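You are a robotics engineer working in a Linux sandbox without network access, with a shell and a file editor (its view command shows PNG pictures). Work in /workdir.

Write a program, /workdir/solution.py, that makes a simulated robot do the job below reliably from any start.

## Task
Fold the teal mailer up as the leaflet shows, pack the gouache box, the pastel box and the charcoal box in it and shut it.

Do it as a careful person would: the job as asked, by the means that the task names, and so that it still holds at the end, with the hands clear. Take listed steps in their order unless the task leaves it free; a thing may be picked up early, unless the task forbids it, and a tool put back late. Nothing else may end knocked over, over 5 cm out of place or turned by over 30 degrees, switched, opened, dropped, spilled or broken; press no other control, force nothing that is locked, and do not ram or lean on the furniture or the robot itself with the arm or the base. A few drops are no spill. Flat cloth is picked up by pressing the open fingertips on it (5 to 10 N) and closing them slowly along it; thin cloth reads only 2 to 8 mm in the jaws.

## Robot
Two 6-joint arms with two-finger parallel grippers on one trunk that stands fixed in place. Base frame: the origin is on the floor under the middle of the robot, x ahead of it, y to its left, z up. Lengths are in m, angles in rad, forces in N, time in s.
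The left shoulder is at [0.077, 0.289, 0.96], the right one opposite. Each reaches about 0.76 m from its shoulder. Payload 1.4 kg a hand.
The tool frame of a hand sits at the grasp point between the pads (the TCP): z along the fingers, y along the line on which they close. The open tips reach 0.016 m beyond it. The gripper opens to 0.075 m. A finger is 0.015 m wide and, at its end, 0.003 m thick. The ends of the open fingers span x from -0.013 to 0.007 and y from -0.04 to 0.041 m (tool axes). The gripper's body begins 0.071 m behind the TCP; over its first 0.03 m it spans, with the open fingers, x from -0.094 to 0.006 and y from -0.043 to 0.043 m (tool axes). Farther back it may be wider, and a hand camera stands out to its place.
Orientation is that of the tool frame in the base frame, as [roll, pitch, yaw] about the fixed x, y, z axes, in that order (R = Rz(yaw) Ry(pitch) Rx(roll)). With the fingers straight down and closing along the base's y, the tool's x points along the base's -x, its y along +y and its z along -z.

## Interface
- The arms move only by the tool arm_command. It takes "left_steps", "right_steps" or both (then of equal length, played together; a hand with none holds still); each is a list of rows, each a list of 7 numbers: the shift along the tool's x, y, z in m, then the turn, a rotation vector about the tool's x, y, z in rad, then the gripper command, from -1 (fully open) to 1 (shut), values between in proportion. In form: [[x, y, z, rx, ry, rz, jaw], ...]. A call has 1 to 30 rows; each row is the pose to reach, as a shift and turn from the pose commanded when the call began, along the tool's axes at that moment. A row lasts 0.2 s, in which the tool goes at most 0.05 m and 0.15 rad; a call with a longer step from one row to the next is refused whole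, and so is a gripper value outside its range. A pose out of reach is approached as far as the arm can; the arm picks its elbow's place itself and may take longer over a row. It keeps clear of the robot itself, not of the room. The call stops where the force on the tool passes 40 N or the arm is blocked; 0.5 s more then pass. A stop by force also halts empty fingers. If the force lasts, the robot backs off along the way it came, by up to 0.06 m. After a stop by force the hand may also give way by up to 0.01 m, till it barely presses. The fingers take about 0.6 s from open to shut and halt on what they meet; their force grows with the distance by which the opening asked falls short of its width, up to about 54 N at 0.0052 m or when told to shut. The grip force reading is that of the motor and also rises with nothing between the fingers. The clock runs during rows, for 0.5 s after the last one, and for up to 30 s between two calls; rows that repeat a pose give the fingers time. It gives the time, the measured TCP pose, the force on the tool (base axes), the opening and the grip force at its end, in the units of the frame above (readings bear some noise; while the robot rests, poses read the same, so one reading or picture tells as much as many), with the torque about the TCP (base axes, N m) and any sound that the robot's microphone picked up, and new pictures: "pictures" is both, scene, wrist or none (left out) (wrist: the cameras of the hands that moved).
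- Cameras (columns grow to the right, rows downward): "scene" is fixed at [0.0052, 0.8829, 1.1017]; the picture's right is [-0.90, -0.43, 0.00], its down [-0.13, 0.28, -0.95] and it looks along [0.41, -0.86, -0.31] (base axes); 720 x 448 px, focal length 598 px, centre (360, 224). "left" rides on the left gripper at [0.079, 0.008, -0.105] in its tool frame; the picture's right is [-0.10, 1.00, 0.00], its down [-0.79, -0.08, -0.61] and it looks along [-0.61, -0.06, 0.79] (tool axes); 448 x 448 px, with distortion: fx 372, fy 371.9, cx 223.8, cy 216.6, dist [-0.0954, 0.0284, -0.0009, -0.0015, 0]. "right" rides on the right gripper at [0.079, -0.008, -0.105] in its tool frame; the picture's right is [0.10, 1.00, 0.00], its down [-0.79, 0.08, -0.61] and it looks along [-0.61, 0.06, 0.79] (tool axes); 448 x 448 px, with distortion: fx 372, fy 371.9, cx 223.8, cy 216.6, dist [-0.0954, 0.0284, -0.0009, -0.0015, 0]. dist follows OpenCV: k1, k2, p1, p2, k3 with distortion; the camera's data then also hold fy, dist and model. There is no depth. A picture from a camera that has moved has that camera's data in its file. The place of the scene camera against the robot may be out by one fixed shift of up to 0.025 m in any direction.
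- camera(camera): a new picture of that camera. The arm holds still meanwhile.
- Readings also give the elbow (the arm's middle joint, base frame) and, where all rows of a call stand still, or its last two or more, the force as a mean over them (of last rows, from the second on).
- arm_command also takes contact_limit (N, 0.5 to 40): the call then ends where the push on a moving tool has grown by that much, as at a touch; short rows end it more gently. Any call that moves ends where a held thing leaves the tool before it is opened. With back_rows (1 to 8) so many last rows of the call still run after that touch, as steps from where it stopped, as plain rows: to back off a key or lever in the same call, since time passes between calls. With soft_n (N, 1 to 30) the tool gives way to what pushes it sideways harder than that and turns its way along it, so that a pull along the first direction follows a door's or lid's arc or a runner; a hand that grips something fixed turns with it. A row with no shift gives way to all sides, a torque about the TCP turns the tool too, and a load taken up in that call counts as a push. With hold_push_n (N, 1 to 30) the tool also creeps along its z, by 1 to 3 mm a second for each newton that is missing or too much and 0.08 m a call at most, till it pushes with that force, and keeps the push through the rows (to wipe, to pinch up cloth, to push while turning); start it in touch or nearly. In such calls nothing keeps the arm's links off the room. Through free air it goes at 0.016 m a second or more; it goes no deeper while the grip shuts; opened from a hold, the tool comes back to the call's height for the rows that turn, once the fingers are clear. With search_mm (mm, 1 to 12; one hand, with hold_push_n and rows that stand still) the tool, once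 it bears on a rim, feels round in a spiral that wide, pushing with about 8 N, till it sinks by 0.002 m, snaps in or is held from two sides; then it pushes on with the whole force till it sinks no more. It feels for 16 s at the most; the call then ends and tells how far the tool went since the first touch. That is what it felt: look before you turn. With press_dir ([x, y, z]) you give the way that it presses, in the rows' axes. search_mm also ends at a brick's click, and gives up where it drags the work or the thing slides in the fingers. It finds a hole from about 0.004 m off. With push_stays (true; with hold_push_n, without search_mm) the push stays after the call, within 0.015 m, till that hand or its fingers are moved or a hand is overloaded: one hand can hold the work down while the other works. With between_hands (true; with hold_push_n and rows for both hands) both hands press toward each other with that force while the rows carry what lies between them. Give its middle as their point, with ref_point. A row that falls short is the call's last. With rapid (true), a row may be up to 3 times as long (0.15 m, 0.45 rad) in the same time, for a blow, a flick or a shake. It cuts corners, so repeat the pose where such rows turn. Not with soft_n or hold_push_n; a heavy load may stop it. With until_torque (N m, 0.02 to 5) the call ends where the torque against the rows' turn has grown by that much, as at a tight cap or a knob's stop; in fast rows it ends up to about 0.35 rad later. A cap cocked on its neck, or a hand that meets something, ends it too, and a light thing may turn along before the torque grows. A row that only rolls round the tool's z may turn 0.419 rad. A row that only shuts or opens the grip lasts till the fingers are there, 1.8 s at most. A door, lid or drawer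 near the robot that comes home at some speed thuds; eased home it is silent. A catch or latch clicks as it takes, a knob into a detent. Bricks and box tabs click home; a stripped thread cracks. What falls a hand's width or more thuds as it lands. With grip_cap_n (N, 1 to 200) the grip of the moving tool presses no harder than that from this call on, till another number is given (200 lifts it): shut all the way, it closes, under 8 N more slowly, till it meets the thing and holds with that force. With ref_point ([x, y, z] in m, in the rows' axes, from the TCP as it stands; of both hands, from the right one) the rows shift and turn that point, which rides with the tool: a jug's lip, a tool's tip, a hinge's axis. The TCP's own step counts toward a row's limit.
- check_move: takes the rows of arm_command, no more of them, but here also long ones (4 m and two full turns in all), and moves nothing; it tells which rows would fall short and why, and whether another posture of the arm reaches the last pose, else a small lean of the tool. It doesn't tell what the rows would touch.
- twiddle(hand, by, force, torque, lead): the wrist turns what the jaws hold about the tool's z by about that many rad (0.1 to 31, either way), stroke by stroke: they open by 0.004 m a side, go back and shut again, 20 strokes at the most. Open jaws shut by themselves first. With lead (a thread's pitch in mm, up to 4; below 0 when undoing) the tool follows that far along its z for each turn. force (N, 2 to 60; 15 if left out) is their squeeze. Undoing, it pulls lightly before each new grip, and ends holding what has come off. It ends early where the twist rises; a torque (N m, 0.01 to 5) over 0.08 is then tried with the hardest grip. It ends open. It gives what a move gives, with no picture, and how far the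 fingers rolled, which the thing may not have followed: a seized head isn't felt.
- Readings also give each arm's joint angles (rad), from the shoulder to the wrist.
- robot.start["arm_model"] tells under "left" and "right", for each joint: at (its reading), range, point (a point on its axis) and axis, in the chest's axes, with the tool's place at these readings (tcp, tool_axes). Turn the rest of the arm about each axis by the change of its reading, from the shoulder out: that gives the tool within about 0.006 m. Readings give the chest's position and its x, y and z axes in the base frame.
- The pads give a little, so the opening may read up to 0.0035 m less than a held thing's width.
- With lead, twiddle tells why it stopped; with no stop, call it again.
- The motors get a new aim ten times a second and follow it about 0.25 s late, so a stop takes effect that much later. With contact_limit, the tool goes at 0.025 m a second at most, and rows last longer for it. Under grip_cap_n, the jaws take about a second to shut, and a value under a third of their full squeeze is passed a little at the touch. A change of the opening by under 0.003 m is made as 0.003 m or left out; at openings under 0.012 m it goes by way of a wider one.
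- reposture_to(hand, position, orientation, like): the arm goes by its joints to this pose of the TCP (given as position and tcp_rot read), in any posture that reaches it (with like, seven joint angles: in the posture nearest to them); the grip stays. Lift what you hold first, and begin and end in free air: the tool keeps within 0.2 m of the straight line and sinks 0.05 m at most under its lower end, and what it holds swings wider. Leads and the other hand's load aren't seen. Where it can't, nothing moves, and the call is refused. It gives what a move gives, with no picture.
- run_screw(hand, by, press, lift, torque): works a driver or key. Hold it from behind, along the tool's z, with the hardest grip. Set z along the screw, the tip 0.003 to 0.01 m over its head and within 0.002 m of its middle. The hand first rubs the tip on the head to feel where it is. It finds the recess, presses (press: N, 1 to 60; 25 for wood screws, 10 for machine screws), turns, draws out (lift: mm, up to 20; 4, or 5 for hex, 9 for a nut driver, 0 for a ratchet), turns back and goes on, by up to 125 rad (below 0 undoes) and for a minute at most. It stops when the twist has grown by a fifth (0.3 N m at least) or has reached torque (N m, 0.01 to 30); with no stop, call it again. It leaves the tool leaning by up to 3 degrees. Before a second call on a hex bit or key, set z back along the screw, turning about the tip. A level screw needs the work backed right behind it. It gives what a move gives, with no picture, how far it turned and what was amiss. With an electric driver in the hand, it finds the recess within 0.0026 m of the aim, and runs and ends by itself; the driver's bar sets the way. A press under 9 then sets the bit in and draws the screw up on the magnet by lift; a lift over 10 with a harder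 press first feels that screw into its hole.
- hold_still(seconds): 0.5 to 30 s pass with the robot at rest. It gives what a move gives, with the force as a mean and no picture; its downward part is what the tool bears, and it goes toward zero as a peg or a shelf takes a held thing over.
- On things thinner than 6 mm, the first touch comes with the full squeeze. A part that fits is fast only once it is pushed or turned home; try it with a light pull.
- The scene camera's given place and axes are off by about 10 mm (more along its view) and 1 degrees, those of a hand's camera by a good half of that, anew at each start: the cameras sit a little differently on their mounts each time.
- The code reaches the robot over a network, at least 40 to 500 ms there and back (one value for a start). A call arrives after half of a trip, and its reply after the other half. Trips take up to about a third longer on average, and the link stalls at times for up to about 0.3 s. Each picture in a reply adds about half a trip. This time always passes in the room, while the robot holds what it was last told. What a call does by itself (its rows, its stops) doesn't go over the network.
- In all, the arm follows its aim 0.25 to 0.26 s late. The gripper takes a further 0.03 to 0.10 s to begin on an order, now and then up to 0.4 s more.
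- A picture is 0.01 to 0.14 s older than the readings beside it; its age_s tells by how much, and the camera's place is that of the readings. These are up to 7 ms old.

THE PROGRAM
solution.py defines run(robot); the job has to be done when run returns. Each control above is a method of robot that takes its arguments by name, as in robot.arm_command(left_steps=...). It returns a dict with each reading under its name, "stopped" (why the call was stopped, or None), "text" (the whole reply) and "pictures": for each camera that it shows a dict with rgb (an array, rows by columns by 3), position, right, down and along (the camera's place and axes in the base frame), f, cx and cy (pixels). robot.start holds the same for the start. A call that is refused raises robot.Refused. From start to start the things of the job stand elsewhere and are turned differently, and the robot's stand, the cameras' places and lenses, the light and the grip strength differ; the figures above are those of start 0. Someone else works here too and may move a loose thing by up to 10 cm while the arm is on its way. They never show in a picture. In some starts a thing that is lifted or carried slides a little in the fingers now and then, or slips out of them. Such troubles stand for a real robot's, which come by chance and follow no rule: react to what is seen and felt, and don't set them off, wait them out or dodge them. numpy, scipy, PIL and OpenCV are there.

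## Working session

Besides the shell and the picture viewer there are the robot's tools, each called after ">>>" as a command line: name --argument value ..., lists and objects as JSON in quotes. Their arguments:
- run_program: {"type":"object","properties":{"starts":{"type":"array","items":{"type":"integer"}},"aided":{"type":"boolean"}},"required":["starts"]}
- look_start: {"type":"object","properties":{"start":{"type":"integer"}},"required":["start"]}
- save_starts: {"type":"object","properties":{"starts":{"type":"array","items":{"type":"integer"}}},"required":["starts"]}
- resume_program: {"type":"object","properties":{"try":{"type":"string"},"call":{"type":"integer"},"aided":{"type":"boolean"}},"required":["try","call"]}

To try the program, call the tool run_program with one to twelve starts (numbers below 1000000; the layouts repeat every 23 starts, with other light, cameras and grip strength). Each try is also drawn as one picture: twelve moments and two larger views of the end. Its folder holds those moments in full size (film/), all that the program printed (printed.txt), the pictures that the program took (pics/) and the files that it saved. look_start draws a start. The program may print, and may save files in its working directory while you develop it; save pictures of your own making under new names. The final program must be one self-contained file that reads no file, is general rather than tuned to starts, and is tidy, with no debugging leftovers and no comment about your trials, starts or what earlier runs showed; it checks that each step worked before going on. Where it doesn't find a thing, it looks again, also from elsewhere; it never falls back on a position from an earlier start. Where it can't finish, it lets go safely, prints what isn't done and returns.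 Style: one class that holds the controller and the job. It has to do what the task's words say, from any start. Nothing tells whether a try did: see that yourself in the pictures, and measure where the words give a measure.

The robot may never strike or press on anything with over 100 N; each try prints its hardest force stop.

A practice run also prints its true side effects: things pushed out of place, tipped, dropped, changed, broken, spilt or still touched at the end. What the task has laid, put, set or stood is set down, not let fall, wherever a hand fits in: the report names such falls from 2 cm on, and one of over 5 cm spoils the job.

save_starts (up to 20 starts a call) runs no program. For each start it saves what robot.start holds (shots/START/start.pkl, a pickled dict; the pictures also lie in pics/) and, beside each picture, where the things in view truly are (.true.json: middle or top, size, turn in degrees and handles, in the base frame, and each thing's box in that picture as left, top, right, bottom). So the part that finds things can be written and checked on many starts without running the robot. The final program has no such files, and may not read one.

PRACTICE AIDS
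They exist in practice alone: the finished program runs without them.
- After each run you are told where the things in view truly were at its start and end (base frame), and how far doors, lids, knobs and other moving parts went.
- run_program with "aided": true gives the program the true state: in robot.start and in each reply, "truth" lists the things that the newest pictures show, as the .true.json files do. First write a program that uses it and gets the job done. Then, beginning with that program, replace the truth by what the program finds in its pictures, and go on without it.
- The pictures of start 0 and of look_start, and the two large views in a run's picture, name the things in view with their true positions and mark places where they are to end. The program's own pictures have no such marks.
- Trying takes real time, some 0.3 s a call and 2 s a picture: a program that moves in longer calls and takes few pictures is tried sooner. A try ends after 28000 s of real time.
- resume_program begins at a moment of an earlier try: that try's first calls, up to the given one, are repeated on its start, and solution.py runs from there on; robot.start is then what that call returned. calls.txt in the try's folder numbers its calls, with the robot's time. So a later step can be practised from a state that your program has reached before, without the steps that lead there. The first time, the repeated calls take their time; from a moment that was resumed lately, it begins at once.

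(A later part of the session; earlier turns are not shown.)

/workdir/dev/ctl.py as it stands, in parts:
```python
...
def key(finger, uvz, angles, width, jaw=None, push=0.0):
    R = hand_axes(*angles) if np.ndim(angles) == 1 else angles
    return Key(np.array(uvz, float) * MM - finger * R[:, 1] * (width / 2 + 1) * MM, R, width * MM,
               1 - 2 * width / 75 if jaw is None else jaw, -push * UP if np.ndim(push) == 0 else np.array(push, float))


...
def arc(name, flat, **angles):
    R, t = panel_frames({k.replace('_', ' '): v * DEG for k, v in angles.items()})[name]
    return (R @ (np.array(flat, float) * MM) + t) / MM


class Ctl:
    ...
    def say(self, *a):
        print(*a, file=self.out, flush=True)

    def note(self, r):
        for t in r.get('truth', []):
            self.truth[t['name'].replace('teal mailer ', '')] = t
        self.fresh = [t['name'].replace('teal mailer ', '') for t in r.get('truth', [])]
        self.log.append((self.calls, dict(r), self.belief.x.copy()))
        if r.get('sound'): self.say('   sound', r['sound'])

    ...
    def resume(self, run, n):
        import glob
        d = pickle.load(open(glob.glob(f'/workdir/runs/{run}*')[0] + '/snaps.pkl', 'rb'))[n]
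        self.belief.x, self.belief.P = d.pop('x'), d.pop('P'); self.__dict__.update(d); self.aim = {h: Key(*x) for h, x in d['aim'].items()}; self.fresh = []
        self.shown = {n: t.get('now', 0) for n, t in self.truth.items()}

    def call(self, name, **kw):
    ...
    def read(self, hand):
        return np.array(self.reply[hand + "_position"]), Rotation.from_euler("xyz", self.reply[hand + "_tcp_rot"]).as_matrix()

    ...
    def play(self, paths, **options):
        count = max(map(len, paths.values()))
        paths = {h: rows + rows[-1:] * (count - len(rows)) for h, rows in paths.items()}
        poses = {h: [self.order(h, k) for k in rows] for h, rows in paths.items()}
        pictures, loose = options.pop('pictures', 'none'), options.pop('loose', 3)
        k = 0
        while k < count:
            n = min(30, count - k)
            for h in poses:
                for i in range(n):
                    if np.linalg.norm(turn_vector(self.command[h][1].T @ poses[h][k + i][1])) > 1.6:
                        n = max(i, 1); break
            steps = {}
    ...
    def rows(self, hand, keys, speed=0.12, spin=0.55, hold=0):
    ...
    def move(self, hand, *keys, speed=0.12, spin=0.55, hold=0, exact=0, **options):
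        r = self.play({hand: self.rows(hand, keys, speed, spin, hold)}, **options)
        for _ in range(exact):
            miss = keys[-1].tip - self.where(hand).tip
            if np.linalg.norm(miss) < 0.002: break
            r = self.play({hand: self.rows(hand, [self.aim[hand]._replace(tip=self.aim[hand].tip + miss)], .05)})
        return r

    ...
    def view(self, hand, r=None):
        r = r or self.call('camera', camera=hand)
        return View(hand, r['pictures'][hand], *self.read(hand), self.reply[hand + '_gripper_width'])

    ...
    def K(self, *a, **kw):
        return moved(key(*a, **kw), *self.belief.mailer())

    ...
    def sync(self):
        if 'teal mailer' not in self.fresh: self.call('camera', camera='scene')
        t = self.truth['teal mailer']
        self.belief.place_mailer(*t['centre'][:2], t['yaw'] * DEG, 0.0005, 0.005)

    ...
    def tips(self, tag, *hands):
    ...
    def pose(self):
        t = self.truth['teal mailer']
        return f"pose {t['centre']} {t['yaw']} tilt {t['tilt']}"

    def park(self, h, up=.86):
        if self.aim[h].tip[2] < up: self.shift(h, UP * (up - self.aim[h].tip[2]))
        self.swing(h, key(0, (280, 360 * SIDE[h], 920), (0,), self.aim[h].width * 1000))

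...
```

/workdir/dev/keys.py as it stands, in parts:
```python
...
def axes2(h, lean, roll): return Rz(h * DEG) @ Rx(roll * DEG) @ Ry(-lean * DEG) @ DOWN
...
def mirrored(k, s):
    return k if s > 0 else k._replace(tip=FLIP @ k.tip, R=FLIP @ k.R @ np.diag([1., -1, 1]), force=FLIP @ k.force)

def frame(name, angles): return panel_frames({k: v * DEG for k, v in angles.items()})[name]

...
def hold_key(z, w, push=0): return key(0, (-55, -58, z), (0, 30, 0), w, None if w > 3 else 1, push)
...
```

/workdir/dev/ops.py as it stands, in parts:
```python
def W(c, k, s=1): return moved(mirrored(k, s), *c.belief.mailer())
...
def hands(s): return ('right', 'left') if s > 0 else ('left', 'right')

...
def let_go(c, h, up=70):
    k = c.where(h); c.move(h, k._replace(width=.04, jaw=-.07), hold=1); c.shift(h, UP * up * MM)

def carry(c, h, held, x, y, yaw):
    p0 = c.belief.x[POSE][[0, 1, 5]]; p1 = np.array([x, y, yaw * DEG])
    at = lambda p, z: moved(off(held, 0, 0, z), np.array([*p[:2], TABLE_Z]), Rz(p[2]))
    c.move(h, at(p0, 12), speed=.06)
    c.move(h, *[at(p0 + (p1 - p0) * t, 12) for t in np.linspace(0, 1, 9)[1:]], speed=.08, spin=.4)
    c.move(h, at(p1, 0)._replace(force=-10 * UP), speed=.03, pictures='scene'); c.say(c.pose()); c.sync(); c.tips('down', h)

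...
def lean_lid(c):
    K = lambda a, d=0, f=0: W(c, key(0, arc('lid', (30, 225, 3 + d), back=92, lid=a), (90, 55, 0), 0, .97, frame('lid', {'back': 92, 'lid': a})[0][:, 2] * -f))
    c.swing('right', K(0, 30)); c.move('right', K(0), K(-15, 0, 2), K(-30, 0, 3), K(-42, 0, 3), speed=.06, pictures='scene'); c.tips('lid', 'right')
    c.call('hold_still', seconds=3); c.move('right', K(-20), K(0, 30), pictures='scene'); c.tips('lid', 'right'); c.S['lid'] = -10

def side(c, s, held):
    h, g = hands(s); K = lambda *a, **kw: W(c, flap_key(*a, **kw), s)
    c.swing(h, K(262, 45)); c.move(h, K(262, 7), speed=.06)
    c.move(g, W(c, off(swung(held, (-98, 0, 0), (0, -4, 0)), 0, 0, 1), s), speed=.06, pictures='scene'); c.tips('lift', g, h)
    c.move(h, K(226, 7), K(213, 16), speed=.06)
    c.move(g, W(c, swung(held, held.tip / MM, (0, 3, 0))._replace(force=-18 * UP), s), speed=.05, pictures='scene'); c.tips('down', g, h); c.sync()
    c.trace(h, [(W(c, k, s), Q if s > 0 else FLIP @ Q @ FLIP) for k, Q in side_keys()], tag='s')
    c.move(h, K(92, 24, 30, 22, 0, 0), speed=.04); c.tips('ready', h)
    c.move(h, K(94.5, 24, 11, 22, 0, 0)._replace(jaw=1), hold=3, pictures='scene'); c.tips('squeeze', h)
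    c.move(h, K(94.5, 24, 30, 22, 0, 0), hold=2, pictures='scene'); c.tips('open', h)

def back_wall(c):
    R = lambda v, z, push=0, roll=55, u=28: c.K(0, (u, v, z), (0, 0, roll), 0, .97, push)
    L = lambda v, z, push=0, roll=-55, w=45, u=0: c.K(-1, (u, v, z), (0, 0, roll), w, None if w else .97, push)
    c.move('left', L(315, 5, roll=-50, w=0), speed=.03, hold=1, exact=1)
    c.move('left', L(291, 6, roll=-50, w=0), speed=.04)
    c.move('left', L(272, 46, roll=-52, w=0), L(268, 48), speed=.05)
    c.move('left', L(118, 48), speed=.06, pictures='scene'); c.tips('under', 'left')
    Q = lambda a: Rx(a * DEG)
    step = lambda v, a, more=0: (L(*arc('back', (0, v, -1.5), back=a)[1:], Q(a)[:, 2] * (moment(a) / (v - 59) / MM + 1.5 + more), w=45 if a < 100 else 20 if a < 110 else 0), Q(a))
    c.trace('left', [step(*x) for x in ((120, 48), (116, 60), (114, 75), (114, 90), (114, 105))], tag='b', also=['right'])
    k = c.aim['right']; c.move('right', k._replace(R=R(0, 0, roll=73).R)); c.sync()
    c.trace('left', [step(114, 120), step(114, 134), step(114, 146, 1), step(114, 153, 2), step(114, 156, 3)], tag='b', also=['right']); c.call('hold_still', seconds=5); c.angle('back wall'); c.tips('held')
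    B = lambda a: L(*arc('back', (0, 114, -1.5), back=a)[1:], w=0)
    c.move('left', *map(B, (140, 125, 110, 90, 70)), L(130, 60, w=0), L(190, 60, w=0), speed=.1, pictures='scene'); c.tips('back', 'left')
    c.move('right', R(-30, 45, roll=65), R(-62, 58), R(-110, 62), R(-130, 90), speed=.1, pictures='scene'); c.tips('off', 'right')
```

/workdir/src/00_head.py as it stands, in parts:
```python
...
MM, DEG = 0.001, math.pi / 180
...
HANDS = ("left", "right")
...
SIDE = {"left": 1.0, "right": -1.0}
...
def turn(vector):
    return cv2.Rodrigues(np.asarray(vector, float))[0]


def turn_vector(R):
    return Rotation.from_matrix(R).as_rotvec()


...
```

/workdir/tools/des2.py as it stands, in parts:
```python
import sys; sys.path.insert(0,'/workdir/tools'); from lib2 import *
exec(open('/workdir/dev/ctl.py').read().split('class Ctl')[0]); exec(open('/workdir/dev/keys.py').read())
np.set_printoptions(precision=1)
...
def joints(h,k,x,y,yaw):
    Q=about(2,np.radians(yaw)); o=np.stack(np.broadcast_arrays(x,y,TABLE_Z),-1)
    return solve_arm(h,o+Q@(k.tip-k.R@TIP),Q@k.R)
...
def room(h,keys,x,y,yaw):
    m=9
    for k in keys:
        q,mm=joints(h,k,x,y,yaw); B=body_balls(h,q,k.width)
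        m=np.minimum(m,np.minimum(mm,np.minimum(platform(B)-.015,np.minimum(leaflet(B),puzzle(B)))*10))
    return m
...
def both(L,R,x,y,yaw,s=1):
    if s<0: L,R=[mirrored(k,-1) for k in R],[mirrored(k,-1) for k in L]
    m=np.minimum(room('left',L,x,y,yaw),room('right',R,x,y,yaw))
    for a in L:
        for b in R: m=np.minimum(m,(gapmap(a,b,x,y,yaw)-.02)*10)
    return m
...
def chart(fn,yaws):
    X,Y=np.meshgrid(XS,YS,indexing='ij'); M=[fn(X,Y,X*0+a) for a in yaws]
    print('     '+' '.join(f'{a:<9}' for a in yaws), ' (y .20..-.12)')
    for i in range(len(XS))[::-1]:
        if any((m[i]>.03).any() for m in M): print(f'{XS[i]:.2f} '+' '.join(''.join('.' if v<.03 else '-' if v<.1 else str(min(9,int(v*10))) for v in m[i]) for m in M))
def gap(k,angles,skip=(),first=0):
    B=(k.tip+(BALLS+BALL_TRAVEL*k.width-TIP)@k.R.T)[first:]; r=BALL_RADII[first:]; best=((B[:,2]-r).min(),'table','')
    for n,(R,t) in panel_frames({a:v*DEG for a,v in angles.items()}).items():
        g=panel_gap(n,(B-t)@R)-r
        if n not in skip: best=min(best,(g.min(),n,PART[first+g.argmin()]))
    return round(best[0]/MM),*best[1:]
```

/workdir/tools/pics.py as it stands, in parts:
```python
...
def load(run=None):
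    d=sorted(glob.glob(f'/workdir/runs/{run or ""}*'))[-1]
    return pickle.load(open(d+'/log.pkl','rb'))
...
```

```bash
cd /workdir; cat $(ls -d runs/* | tail -1)/log.txt | cut -c1-200
```

```text
low #277 r:L67,-2,11 R101,-2,11 A89,23,1 w32.0 g0 F3,-5,3 | 0,1,1 y0 t0 row=89 rwt=89 
      [88.9, 89.3, 84.7] []
w22 #279 r:L77,-3,13 R100,-3,13 A89,22,1 w20.7 g0 F2,-2,0 | 0,1,2 y0 t0 rwt=78 
      [89.2, 78.1, 84.7] []
w17 #281 r:L79,-3,13 R100,-3,13 A89,22,0 w18.2 g8 F-2,1,-1 | 0,1,1 y0 t0 rwt=76 
      [89.3, 75.8, 84.7] []
(left)
", line 609, in move
    r = self.play({hand: self.rows(hand, keys, speed, spin, hold)}, **options)
  File "solution.py", line 590, in play
    return self.play({h: paths[h][k - n + row - 1:] if h in paths else [aims[h]] for h in HANDS}, pictures=pictures, loose=loose - 1, **options)
           ~~~~~~~~~^^^^^^^^^^^^^^^^^^^^^^^^^^^^^^^^^^^^^^^^^^^^^^^^^^^^^^^^^^^^^^^^^^^^^^^^^^^^^^^^^^^^^^^^^^^^^^^^^^^^^^^^^^^^^^^^^^^^^^^^^^^^
  File "solution.py", line 583, in play
    r = self.call('arm_command', **steps, **options, pictures=pictures if k == count else 'none')
  File "solution.py", line 541, in call
    r = getattr(self.robot, name)(**kw)
           ~~~~~~~~~~~~^^
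Refused: row 1 steps farther than a row can; nothing moved
```

```bash
cd /workdir; python3 - <<'E'
import sys; sys.path.insert(0,'tools'); from pics import *
L=load('044')
for n,r,x in L[-2:]:
    print(n,[k for k in r if 'left' not in k and 'right' not in k],[l for l in r['text'].split('\n') if not l.startswith(('left','chest')) and 'joint' not in l])
E
tail -3 runs/044_start1/calls.txt | cut -c1-200
```

```text
281 ['stopped', 'text', 'taken', 'truth', 'pictures'] ['taken']
282 ['stopped', 'text', 'time', 'chest position', 'chest axes', 'heard', 'truth', 'pictures'] ['time: 518.9', 'right_position: [0.4448, 0.0344, 0.7741]', 'right_tcp_rot: [3.076, 0.419, -3.138]', 'right_ft_force: [0.6, -0.8, -0.8]', 'right_mean force: [6.36, 6.16, -1.84]', 'right_wrist_torque: [0.05, 0.0, -0.02]', 'right_gripper_width: 0.0131', 'right_grasp_force: 0.8', 'right_elbow: [0.2292, -0.1471, 1.1219]', 'heard: click, click', 'stopped in row 3 (right hand): the held thing left the tool; the commanded pose is now the measured one']
280 517.0 s arm_command
281 517.2 s camera
282 518.9 s arm_command
```

```bash
cd /workdir
python3 - <<'E'
s=open('dev/ctl.py').read()
s=s.replace("if r.get('sound'): self.say('   sound', r['sound'])","if r.get('heard'): self.say('   heard', r['heard'], self.calls)")
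s=s.replace("""        pictures, loose =""","""        lead = max(int(max(np.linalg.norm(rows[0][0] - self.command[h][0]) / .045, np.linalg.norm(turn_vector(self.command[h][1].T @ rows[0][1])) / .14)) for h, rows in poses.items())
        for h in poses if lead else ():
            (p0, R0), (p1, R1) = self.command[h], poses[h][0]
            poses[h] = [(p0 + (p1 - p0) * t, R0 @ turn(turn_vector(R0.T @ R1) * t)) for t in np.arange(1, lead + 1) / (lead + 1)] + poses[h]
            paths[h] = paths[h][:1] * lead + paths[h]
        count += lead
        pictures, loose =""")
open('dev/ctl.py','w').write(s)
s=open('dev/ops.py').read()
a,b=s.index("    c.move(h, K(92, 24, 30"),s.index('def back_wall')
s=s[:a]+'''    squeeze(c, s)

def wall_key(z, w, u=94.5): return key(0, (u, -5, z), axes2(90, 22, 0), w, None if w > 10 else 1)

def squeeze(c, s):
    h = hands(s)[0]
    c.move(h, W(c, wall_key(28, 26, 88), s), W(c, wall_key(13, 28, 87), s), speed=.04, exact=1); c.tips('ready', h)
    c.move(h, W(c, wall_key(13, 18, 92), s), W(c, wall_key(13, 10), s), speed=.02, hold=3, pictures='scene'); c.tips('squeeze', h)
    c.S.update({f'{h} {n}': 90 for n in ('outer', 'top', 'inner')})

'''+s[b:]
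s=s.replace("K(-30, 0, 3), K(-42, 0, 3)","K(-33, 0, 3)")
open('dev/ops.py','w').write(s)
E
cat > dev/e31.py <<'E'
BL = [(np.array([.724, -.328, .87]), 0., np.array([.1, .21, .135]))]
def exp(c):
    c.resume('042', 271); c.blocks = BL; c.S = {'front': 90, 'back': 90, 'lid': -21, 'tuck': 14, **{f'{a} {b} ear': 90 for a in HANDS for b in ('front', 'back')}}
    squeeze(c, 1); let_go(c, 'left'); c.park('left'); c.sync()
    carry(c, 'right', wall_key(13, 10), .44, .04, -90)
    side(c, -1, mirrored(wall_key(13, 10), -1)); c.say(c.pose())
    let_go(c, 'left', 90); c.park('left'); let_go(c, 'right', 90); c.park('right'); c.call('camera', camera='scene'); c.tips('end')
E
./mk dev/keys.py dev/ops.py dev/plan.py dev/e31.py
```

```text
(no output)
```

>>> resume_program --try "042_start1" --call 271 --aided true

```text
start 1: the program ran to its end; ended at 565 s after 35 calls; force stops 0; side effects: none; picture: runs/045_start1/film.png
truly, at the start (base frame, m): teal mailer middle [0.419, 0.068, 0.741], turned -85.0 degrees; gouache box middle [0.509, -0.245, 0.748], turned -118.0 degrees; teal mailer inside top [0.423, 0.069, 0.743], turned -85.0 degrees; pastel box middle [0.284, -0.202, 0.748], turned 100.0 degrees; charcoal box middle [0.386, -0.265, 0.748], turned -82.0 degrees; teal mailer front wall middle [0.328, 0.06, 0.741], turned to 0.0 degrees (shut 90.0, open 0.0); teal mailer right inner wall middle [0.439, -0.136, 0.741], turned to 0.0 degrees (shut 90.0, open 0.0); teal mailer right front ear middle [0.34, -0.061, 0.741], turned to -0.0 degrees (shut 90.0, open 0.0); teal mailer right wall top middle [0.435, -0.1, 0.741], turned to 0.0 degrees (shut 90.0, open 0.0); teal mailer left front ear middle [0.317, 0.18, 0.741], turned to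 -0.0 degrees (shut 90.0, open 0.0); teal mailer right outer wall middle [0.432, -0.063, 0.741], turned to -0.0 degrees (shut 90.0, open 0.0); teal mailer left outer wall middle [0.407, 0.2, 0.741], turned to -0.0 degrees (shut 90.0, open 0.0); teal mailer right back ear middle [0.522, -0.044, 0.741], turned to 0.0 degrees (shut 90.0, open 0.0); teal mailer left wall top middle [0.404, 0.236, 0.741], turned to 0.0 degrees (shut 90.0, open 0.0); teal mailer back wall middle [0.512, 0.077, 0.741], turned to -0.0 degrees (shut 90.0, open 0.0); leaflet middle [0.694, -0.328, 0.873], turned -90.0 degrees
truly, at the end (base frame, m): teal mailer middle [0.432, 0.038, 0.741], turned -89.0 degrees; gouache box middle [0.509, -0.245, 0.748], turned -118.0 degrees; pastel box middle [0.284, -0.202, 0.748], turned 100.0 degrees; charcoal box middle [0.386, -0.265, 0.748], turned -82.0 degrees; violet segment middle [0.309, 0.479, 0.752], turned -101.0 degrees; vermilion segment middle [0.311, 0.567, 0.753], turned 79.0 degrees; red segment middle [0.379, 0.567, 0.752], turned 93.0 degrees; teal mailer left front ear middle [0.395, 0.132, 0.775], turned to 89.6 degrees (shut 90.0, open 0.0); teal mailer left wall top middle [0.43, 0.133, 0.81], turned to 69.4 degrees (shut 90.0, open 0.0); teal mailer left outer wall middle [0.43, 0.136, 0.775], turned to 89.9 degrees (shut 90.0, open 0.0); teal mailer left inner wall middle [0.43, 0.129, 0.778], turned to 109.3 degrees (shut 90.0, open 0.0); magenta segment middle [0.309, 0.655, 0.753], turned -82.0 degrees; teal mailer left lid wing middle [0.509, 0.151, 0.862], turned to -0.5 degrees (shut 90.0, open 0.0); teal mailer left back ear middle [0.462, 0.133, 0.774], turned to 89.6 degrees (shut 90.0, open 0.0); blue segment middle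 [0.377, 0.655, 0.752], turned -84.0 degrees; teal mailer right wall top middle [0.433, -0.057, 0.809], turned to 75.4 degrees (shut 90.0, open 0.0)
truly, parts that move: teal mailer front wall turns from 90 (shut) to 0 (open) degrees: 0 at the start, 0 to 89.4 on the way, 86 at the end; teal mailer right inner wall turns from 90 (shut) to 0 (open) degrees: 0 at the start, -0.1 to 46.8 on the way, 46.8 at the end; teal mailer right front ear turns from 90 (shut) to 0 (open) degrees: -0 at the start, -0 to 90 on the way, 89.5 at the end; teal mailer right wall top turns from 90 (shut) to 0 (open) degrees: 0 at the start, 0 to 98.1 on the way, 75.4 at the end; teal mailer left front ear turns from 90 (shut) to 0 (open) degrees: -0 at the start, -0 to 93.5 on the way, 89.6 at the end; teal mailer right outer wall turns from 90 (shut) to 0 (open) degrees: -0 at the start, -0.1 to 90.4 on the way, 89.7 at the end; teal mailer left outer wall turns from 90 (shut) to 0 (open) degrees: -0 at the start, -0 to 90.4 on the way, 89.9 at the end; teal mailer right back ear turns from 90 (shut) to 0 (open) degrees: 0 at the start, 0 to 90 on the way, 89.5 at the end
```

```bash
cd /workdir; cat $(ls -d runs/* | tail -1)/log.txt | cut -c1-200
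```

```text
ready #273 r:L71,-1,15 R100,-1,14 A89,23,1 w27.1 g3 F5,-6,7 | 0,1,1 y0 t0 
squeeze #274 r:L88,-1,17 R98,-1,17 A90,23,0 w8.5 g57 F-2,2,2 | 0,1,1 y0 t0 row=90 rwt=69 
pose [0.432, 0.039, 0.743] -89.0 tilt 1
down #280 r:L90,-4,15 R100,-4,15 A89,21,-1 w8.5 g57 F-0,-2,12 | 0,0,3 y0 t1 fw=86 lbe=83 rwt=71 
lift #283 r:L90,-3,17 R101,-3,16 A88,22,4 w8.5 g57 F1,-1,2 l:-263,-5,8 A97,5,-55 w0.0 g43 F1,-2,0 | -0,-2,8 y0 t4 
down #285 r:L90,-7,12 R100,-7,12 A90,21,-3 w8.5 g57 F4,-3,18 l:-217,-4,12 A97,5,-55 w0.0 g42 F-1,2,-2 | 2,-1,1 y0 t0 liw=4 low=8 lwt=5 rwt=72 
s0 m[ 1. -2.  4.] x[0. 0. 0.] #286 l:-209,-3,41 A97,5,-55 w0.0 g42 F-1,-1,-1 | 0,0,1 y0 t0 liw=8 low=17 lwt=9 
s2 m[ 0.  0. -1.] x[-0. -1.  0.] #288 l:L-194,-5,60 R-164,-5,96 A98,6,-51 w45.1 g0 F-4,7,-3 | 0,0,1 y0 t0 lbe=87 liw=7 low=50 lwt=8 
s4 m[-1.  3. -1.] x[ 0. -0.  0.] #290 l:L-128,-8,69 R-88,-8,114 A103,11,-49 w58.2 g0 F-1,3,0 | 0,0,1 y0 t0 lbe=90 low=90 
s6 m[-1.  2. -1.] x[-0.  1.  1.] #292 l:L-102,-7,39 R-52,-7,83 A105,16,-44 w64.4 g0 F-2,0,2 | 0,0,1 y0 t0 liw=13 lwt=62 
s8 m[-2.  1. -0.] x[-1.  1.  2.] #294 l:L-116,-6,27 R-57,-6,48 A98,20,-21 w61.4 g0 F1,3,2 | 0,0,1 y0 t0 lfe=91 liw=23 low=89 lwt=98 
s10 m[-1. -3. -3.] x[-2.  1.  2.] #296 l:L-114,-3,28 R-76,-2,30 A92,22,-3 w35.9 g1 F2,2,1 | 0,0,1 y0 t0 liw=60 
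ready #298 l:L-101,-0,14 R-71,-0,15 A90,24,-1 w27.6 g1 F3,3,1 | 0,0,1 y0 t0 liw=64 
squeeze #299 l:L-100,-0,16 R-89,0,16 A90,23,-0 w8.5 g57 F-0,2,1 | 0,0,1 y0 t0 lfe=90 liw=110 low=90 lwt=70 
pose [0.431, 0.037, 0.741] -89.0 tilt 0
end #306 | -1,1,1 y0 t0 liw=109 rwt=75 
```

```bash
cd /workdir
cat >> dev/keys.py <<'E'

def panel_key(name, angles, flat, slant, w, finger=0, force=(0, 0, 0), bulk=1):
    """Hand in a panel's plane, pointing inward along -u and by `slant` toward -v."""
    Q, t = frame(name, angles); z = np.array([-math.cos(slant * DEG), -math.sin(slant * DEG), 0]); y = np.array([0, 0, bulk])
    return key(finger * bulk, (Q @ (np.array(flat) * MM) + t) / MM, Q @ np.c_[np.cross(y, z), y, z], w, None if w > 3 else 1, Q @ force)

def tuck_keys(b, l, t0, slant=15, turns=(40, 65, 90, 115)):
    K = lambda t, u, w, dl=0: panel_key('tuck', {'back': b, 'lid': l + dl, 'tuck': t}, (u, 272, 1.5), slant, w)
    return [K(t0, 130, 60), K(t0, 62, 60), K(t0, 62, 3)] + [K(t, 62, 3) for t in turns]

def wing_keys(b, l, slant=20, bulk=1):
    K = lambda u, z, w, dl, f=(0, 0, 0): panel_key('lid', {'back': b, 'lid': l + dl}, (u, 180, z), slant, w, 1, f, bulk)
    return [K(175, -22, 20, 0), K(128, -22, 20, 0), K(128, 8, 25, 10, (0, 0, 1.5)), K(120, 28, 40, 12, (-1, 0, 1.5)), K(104, 40, 60, 8, (-2, 0, 1)), K(84, 42, 62, 0, (-2, 0, 0)), K(66, 37, 46, 0, (-1.5, 0, 0)), K(52, 26, 29, 0), K(50, 11, 10, 0)]

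def corner_key(b, l, t, ra=34, rb=32, gap=0):
    A = arc('lid', (0, 241 - ra, -.5), back=b, lid=l); B = arc('tuck', (0, 241 + rb, -.5 - gap), back=b, lid=l, tuck=t); d = A - B
    return key(0, (A + B) / 2, (180, 0, -math.degrees(math.atan2(d[2], d[1]))), np.linalg.norm(d) - 1)
E
cat > tools/d8.py <<'E'
from des2 import *
Y=(-110,-100,-90,-80,-70); H=[hold_key(40,3)]
S={'back':88,'front':90,**{f'{a} {b}':90 for a in HANDS for b in ('outer','top','inner','front ear','back ear')}}
for sl in (0,20,35):
    print('tuck R',sl); K=tuck_keys(88,-12,14,sl); chart(lambda x,y,a: both(H,K,x,y,a),Y)
for sl,bulk in ((20,1),(40,1),(20,-1),(40,-1)):
    K=wing_keys(88,-12,sl,bulk); print('wing',sl,bulk,[gap(k,{**S,'lid':-12,'tuck':60},['right wing','lid'])[:2] for k in K[-3:]]); chart(lambda x,y,a: both(H,K,x,y,a),Y)
K=[corner_key(90,l,t) for l,t in ((45,60),(50,85),(54,114),(68,114))]
for k in K: print((k.tip/MM).round(),k.R[:,2].round(2),round(k.width*1000))
chart(lambda x,y,a: room('right',K,x,y,a),Y)
E
cd tools; python3 d8.py
```

```text
tuck R 0
     -110      -100      -90       -80       -70        (y .20..-.12)
0.50 -1111---. 22221-... 221-..... ......... .........
0.48 -11--.... 22211-... 221-..... .-....... .........
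0.46 -1-...... 22111-... 2211..... 1-....... .........
0.44 -1-...... 211--.... 2211..... 11-...... .........
0.42 --....... 21-...... 2211..... 11-...... .........
0.40 -........ 1-....... 211--.... 11-...... -........
0.38 -........ 1-....... 21-...... 21-...... -........
0.36 ......... -........ 1-....... 21-...... -........
0.34 ......... ......... 1-....... 21-...... -........
tuck R 20
     -110      -100      -90       -80       -70        (y .20..-.12)
0.50 -1-...... 21-...... ...-..... ......... .........
0.48 --....... 21-...... .-1-..... ......... .........
0.46 -........ 1-....... -1-...... ......... .........
0.44 -........ 1........ 1-....... ......... .........
0.42 -........ -........ 1........ .-....... .........
0.40 ......... ......... -........ 1-....... .........
0.38 ......... ......... ......... -........ .........
0.36 ......... ......... ......... -........ .........
0.34 ......... ......... ......... ......... -........
tuck R 35
     -110      -100      -90       -80       -70        (y .20..-.12)
0.50 -1....... ......... ......... ......... .........
0.48 --....... .-....... ......... ......... .........
0.46 -........ -........ ......... ......... .........
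0.44 -........ -........ ......... ......... .........
0.42 -........ -........ ......... ......... .........
wing 20 1 [(10, 'tuck'), (-6, 'tuck'), (-4, 'tuck')]
     -110      -100      -90       -80       -70        (y .20..-.12)
0.50 -1233333- 233331... ......... ......... .........
0.48 -12333331 233333-.. ......... ......... .........
0.46 -12333331 2333331.. -1-...... ......... .........
0.44 -12433331 2333332.. 2321..... ......... .........
0.42 -12433331 2333332.. 33331.... ......... .........
0.40 -13433331 2333333-. 33332.... ......... .........
0.38 -13433331 2433333-. 333331... --....... .........
0.36 .1343333- 24433331. 433331... 222-..... .........
0.34 .1343332- 2443333-. 433332... 3331..... .........
wing 40 1 [(-11, 'tuck'), (-11, 'tuck'), (-10, 'tuck')]
     -110      -100      -90       -80       -70        (y .20..-.12)
0.50 .-234432- ......... ......... ......... .........
0.48 -12345431 ...---... ......... ......... .........
0.46 -12356532 .-1222-.. ......... ......... .........
0.44 -12456542 .234431-. ......... ......... .........
0.42 -12456643 13565421. ...-..... ......... .........
0.40 -13456643 23566431- .-121-... ......... .........
0.38 -13466653 24566532- 123421-.. ......... .........
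0.36 .13466653 245665421 2454321.. ......... .........
0.34 .13566653 246666431 4555431-. .-11-.... .........
wing 20 -1 [(23, 'right outer'), (17, 'right outer'), (17, 'right outer')]
     -110      -100      -90       -80       -70        (y .20..-.12)
0.42 ........- .......-. ......... ......... .........
0.40 ........- .......1. .....-... ......... .........
0.38 ........1 .......1. ......... ......... .........
0.36 ........1 .......2. ......-.. ......... .........
0.34 ........1 .......2- ......1.. ....-.... .........
wing 40 -1 [(28, 'tuck'), (22, 'tuck'), (20, 'tuck')]
     -110      -100      -90       -80       -70        (y .20..-.12)
0.50 ........1 ......... ......... ......... .........
0.48 ........1 ......1.. ......... ......... .........
0.46 ........1 ......1-. ......... ......... .........
0.44 ........1 ......11. ....-.... ......... .........
0.42 ........1 ......12- ....--... ......... .........
0.40 ........2 ......121 ....-1-.. ......... .........
0.38 ........2 ......121 ....-11.. ......... .........
0.36 .......-2 ......-22 .....12-. ...1-.... .........
0.34 .......-2 ......-22 .....121. ...11-... .........
[  0. -25. 135.] [-0.  -0.3 -1. ] 58
[  0. -27. 122.] [ 0.  0. -1.] 50
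[  0. -24. 111.] [ 0.   0.3 -0.9] 38
[  0. -32.  90.] [ 0.   0.5 -0.8] 38
     -110      -100      -90       -80       -70        (y .20..-.12)
0.42 ........- ........- ........- ........- ........-
0.40 .......-1 .......-1 ........- ........- ........-
0.38 ......-11 .......11 .......-1 .......-1 .......-1
0.36 .....-122 ......112 ......-11 ......-11 ......-11
0.34 .....1222 .....-122 .....-112 ......112 ......112
```

```bash
cd /workdir; cat > tools/d9.py <<'E'
from des2 import *
X,Y=np.meshgrid(np.arange(.30,.521,.02),np.arange(.20,-.121,-.04),indexing='ij'); YAW=range(-180,31,15)
def scan(name,fn):
    print(f'{name:22}',' '.join(f'{int((fn(X,Y,X*0+a)>.15).sum()):4}' for a in YAW))
print(' '*22,' '.join(f'{a:4}' for a in YAW))
M=lambda K:[mirrored(k,-1) for k in K]
for h in HANDS:
  for s in (1,-1):
    for sl in (-15,0,20,40):
        K=tuck_keys(88,-12,14,sl,(50,80,110)); K=K if s>0 else M(K)
        f=lambda x,y,a: room(h,K,x,y,a)
        if max((f(X,Y,X*0+a)>.15).sum() for a in YAW)>3: scan(f'tuck {h} {s} {sl}',f)
def ck(l,t,lean,roll=None,head=180):
    k=corner_key(90,l,t); a=-math.degrees(math.atan2(k.R[2,1],abs(k.R[1,1])))
    r=math.degrees(math.asin(k.R[1,2]))
    return k._replace(R=axes2(head,lean,-r if head else r))
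for h in HANDS:
  for head in (0,180):
    for lean in (0,25,45):
        K=[ck(l,t,lean,head=head) for l,t in ((48,70),(50,85),(54,114),(68,114))]
        f=lambda x,y,a: room(h,K,x,y,a)
        if max((f(X,Y,X*0+a)>.15).sum() for a in YAW)>3: scan(f'close {h} {head} {lean}',f)
K=tuck_keys(88,-12,14,0,(50,80,110))
for k in K: print(np.round(joints('right',k,.44,.08,-100)[0],2))
E
cd tools; python3 d9.py
```

```text
                       -180 -165 -150 -135 -120 -105  -90  -75  -60  -45  -30  -15    0   15   30
tuck left 1 0             5    0    0    0    0    0    0    0    0    0    0    0    0    0    0
tuck left -1 0            0    0    0    0    0    0    7   11    1    0    0    2    5    0    0
tuck left -1 20           0    0    0    0    0    0    1    1    0    0    2    5    1    0    0
tuck left -1 40           0    0    0    0    0    0    0    0    1    2    4    0    0    0    0
tuck right 1 0            9    6    6    6    8   22   23    3    0    0    0    0    0    0    0
tuck right 1 20           1    9    8    7    6    9    4    1    0    0    0    0    0    0    0
tuck right 1 40           0    0   10   10    8    1    0    0    0    0    0    0    0    0    0
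tuck right -1 0           0    0    0    0    0    0    0    0    0    0    0    0    7    7    7
tuck right -1 20          0    0    0    0    0    0    0    0    0    0    0    0    1    3    5
tuck right -1 40          0    0    0    0    0    0    0    0    0    0    0    0    0    0    5
close left 0 0            0    1   11   27   38   36   39   39   38   36   33   20    8    2    0
close left 0 25           0    0    1   12   31   57   80   85   79   69   58   46   37   23   10
close left 0 45           0    0    0    8   30   67   90   91   86   81   79   68   52   43   25
close left 180 0         46   45   47   42   45   35   14    0    0    0    0    0    0    0    0
close left 180 25        73   60   53   42   31   11    0    0    0    0    0    0    0    0    0
close left 180 45        79   71   57   42   20    0    0    0    0    0    0    0    0    0    0
close right 0 0           0    0    0    0    0    0    0   17   28   25   29   27   27   27   26
close right 0 25          0    0    0    0    0    0    0    0   12   24   35   42   53   65   77
close right 0 45          0    0    0    0    0    0    0    0    2   25   42   55   65   82   95
close right 180 0         0    4   14   20   22   22   22   19   21   24   11    1    0    0    0
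close right 180 25       17   28   40   51   61   66   61   42   27   12    1    0    0    0    0
close right 180 45       34   50   62   76   86   91   86   69   34    9    0    0    0    0    0
[ 0.1  0.6  0.4 -2.6  1.3 -0. ]
[ 0.3  0.7  0.3 -2.5  1.1 -0. ]
[ 0.3  0.7  0.3 -2.5  1.1 -0. ]
[ 0.3  0.6  0.5 -2.7  1.1  0.6]
[ 0.4  0.6  0.6 -2.9  1.   1.1]
[ 0.4  0.8  0.7 -3.   1.   1.7]
```

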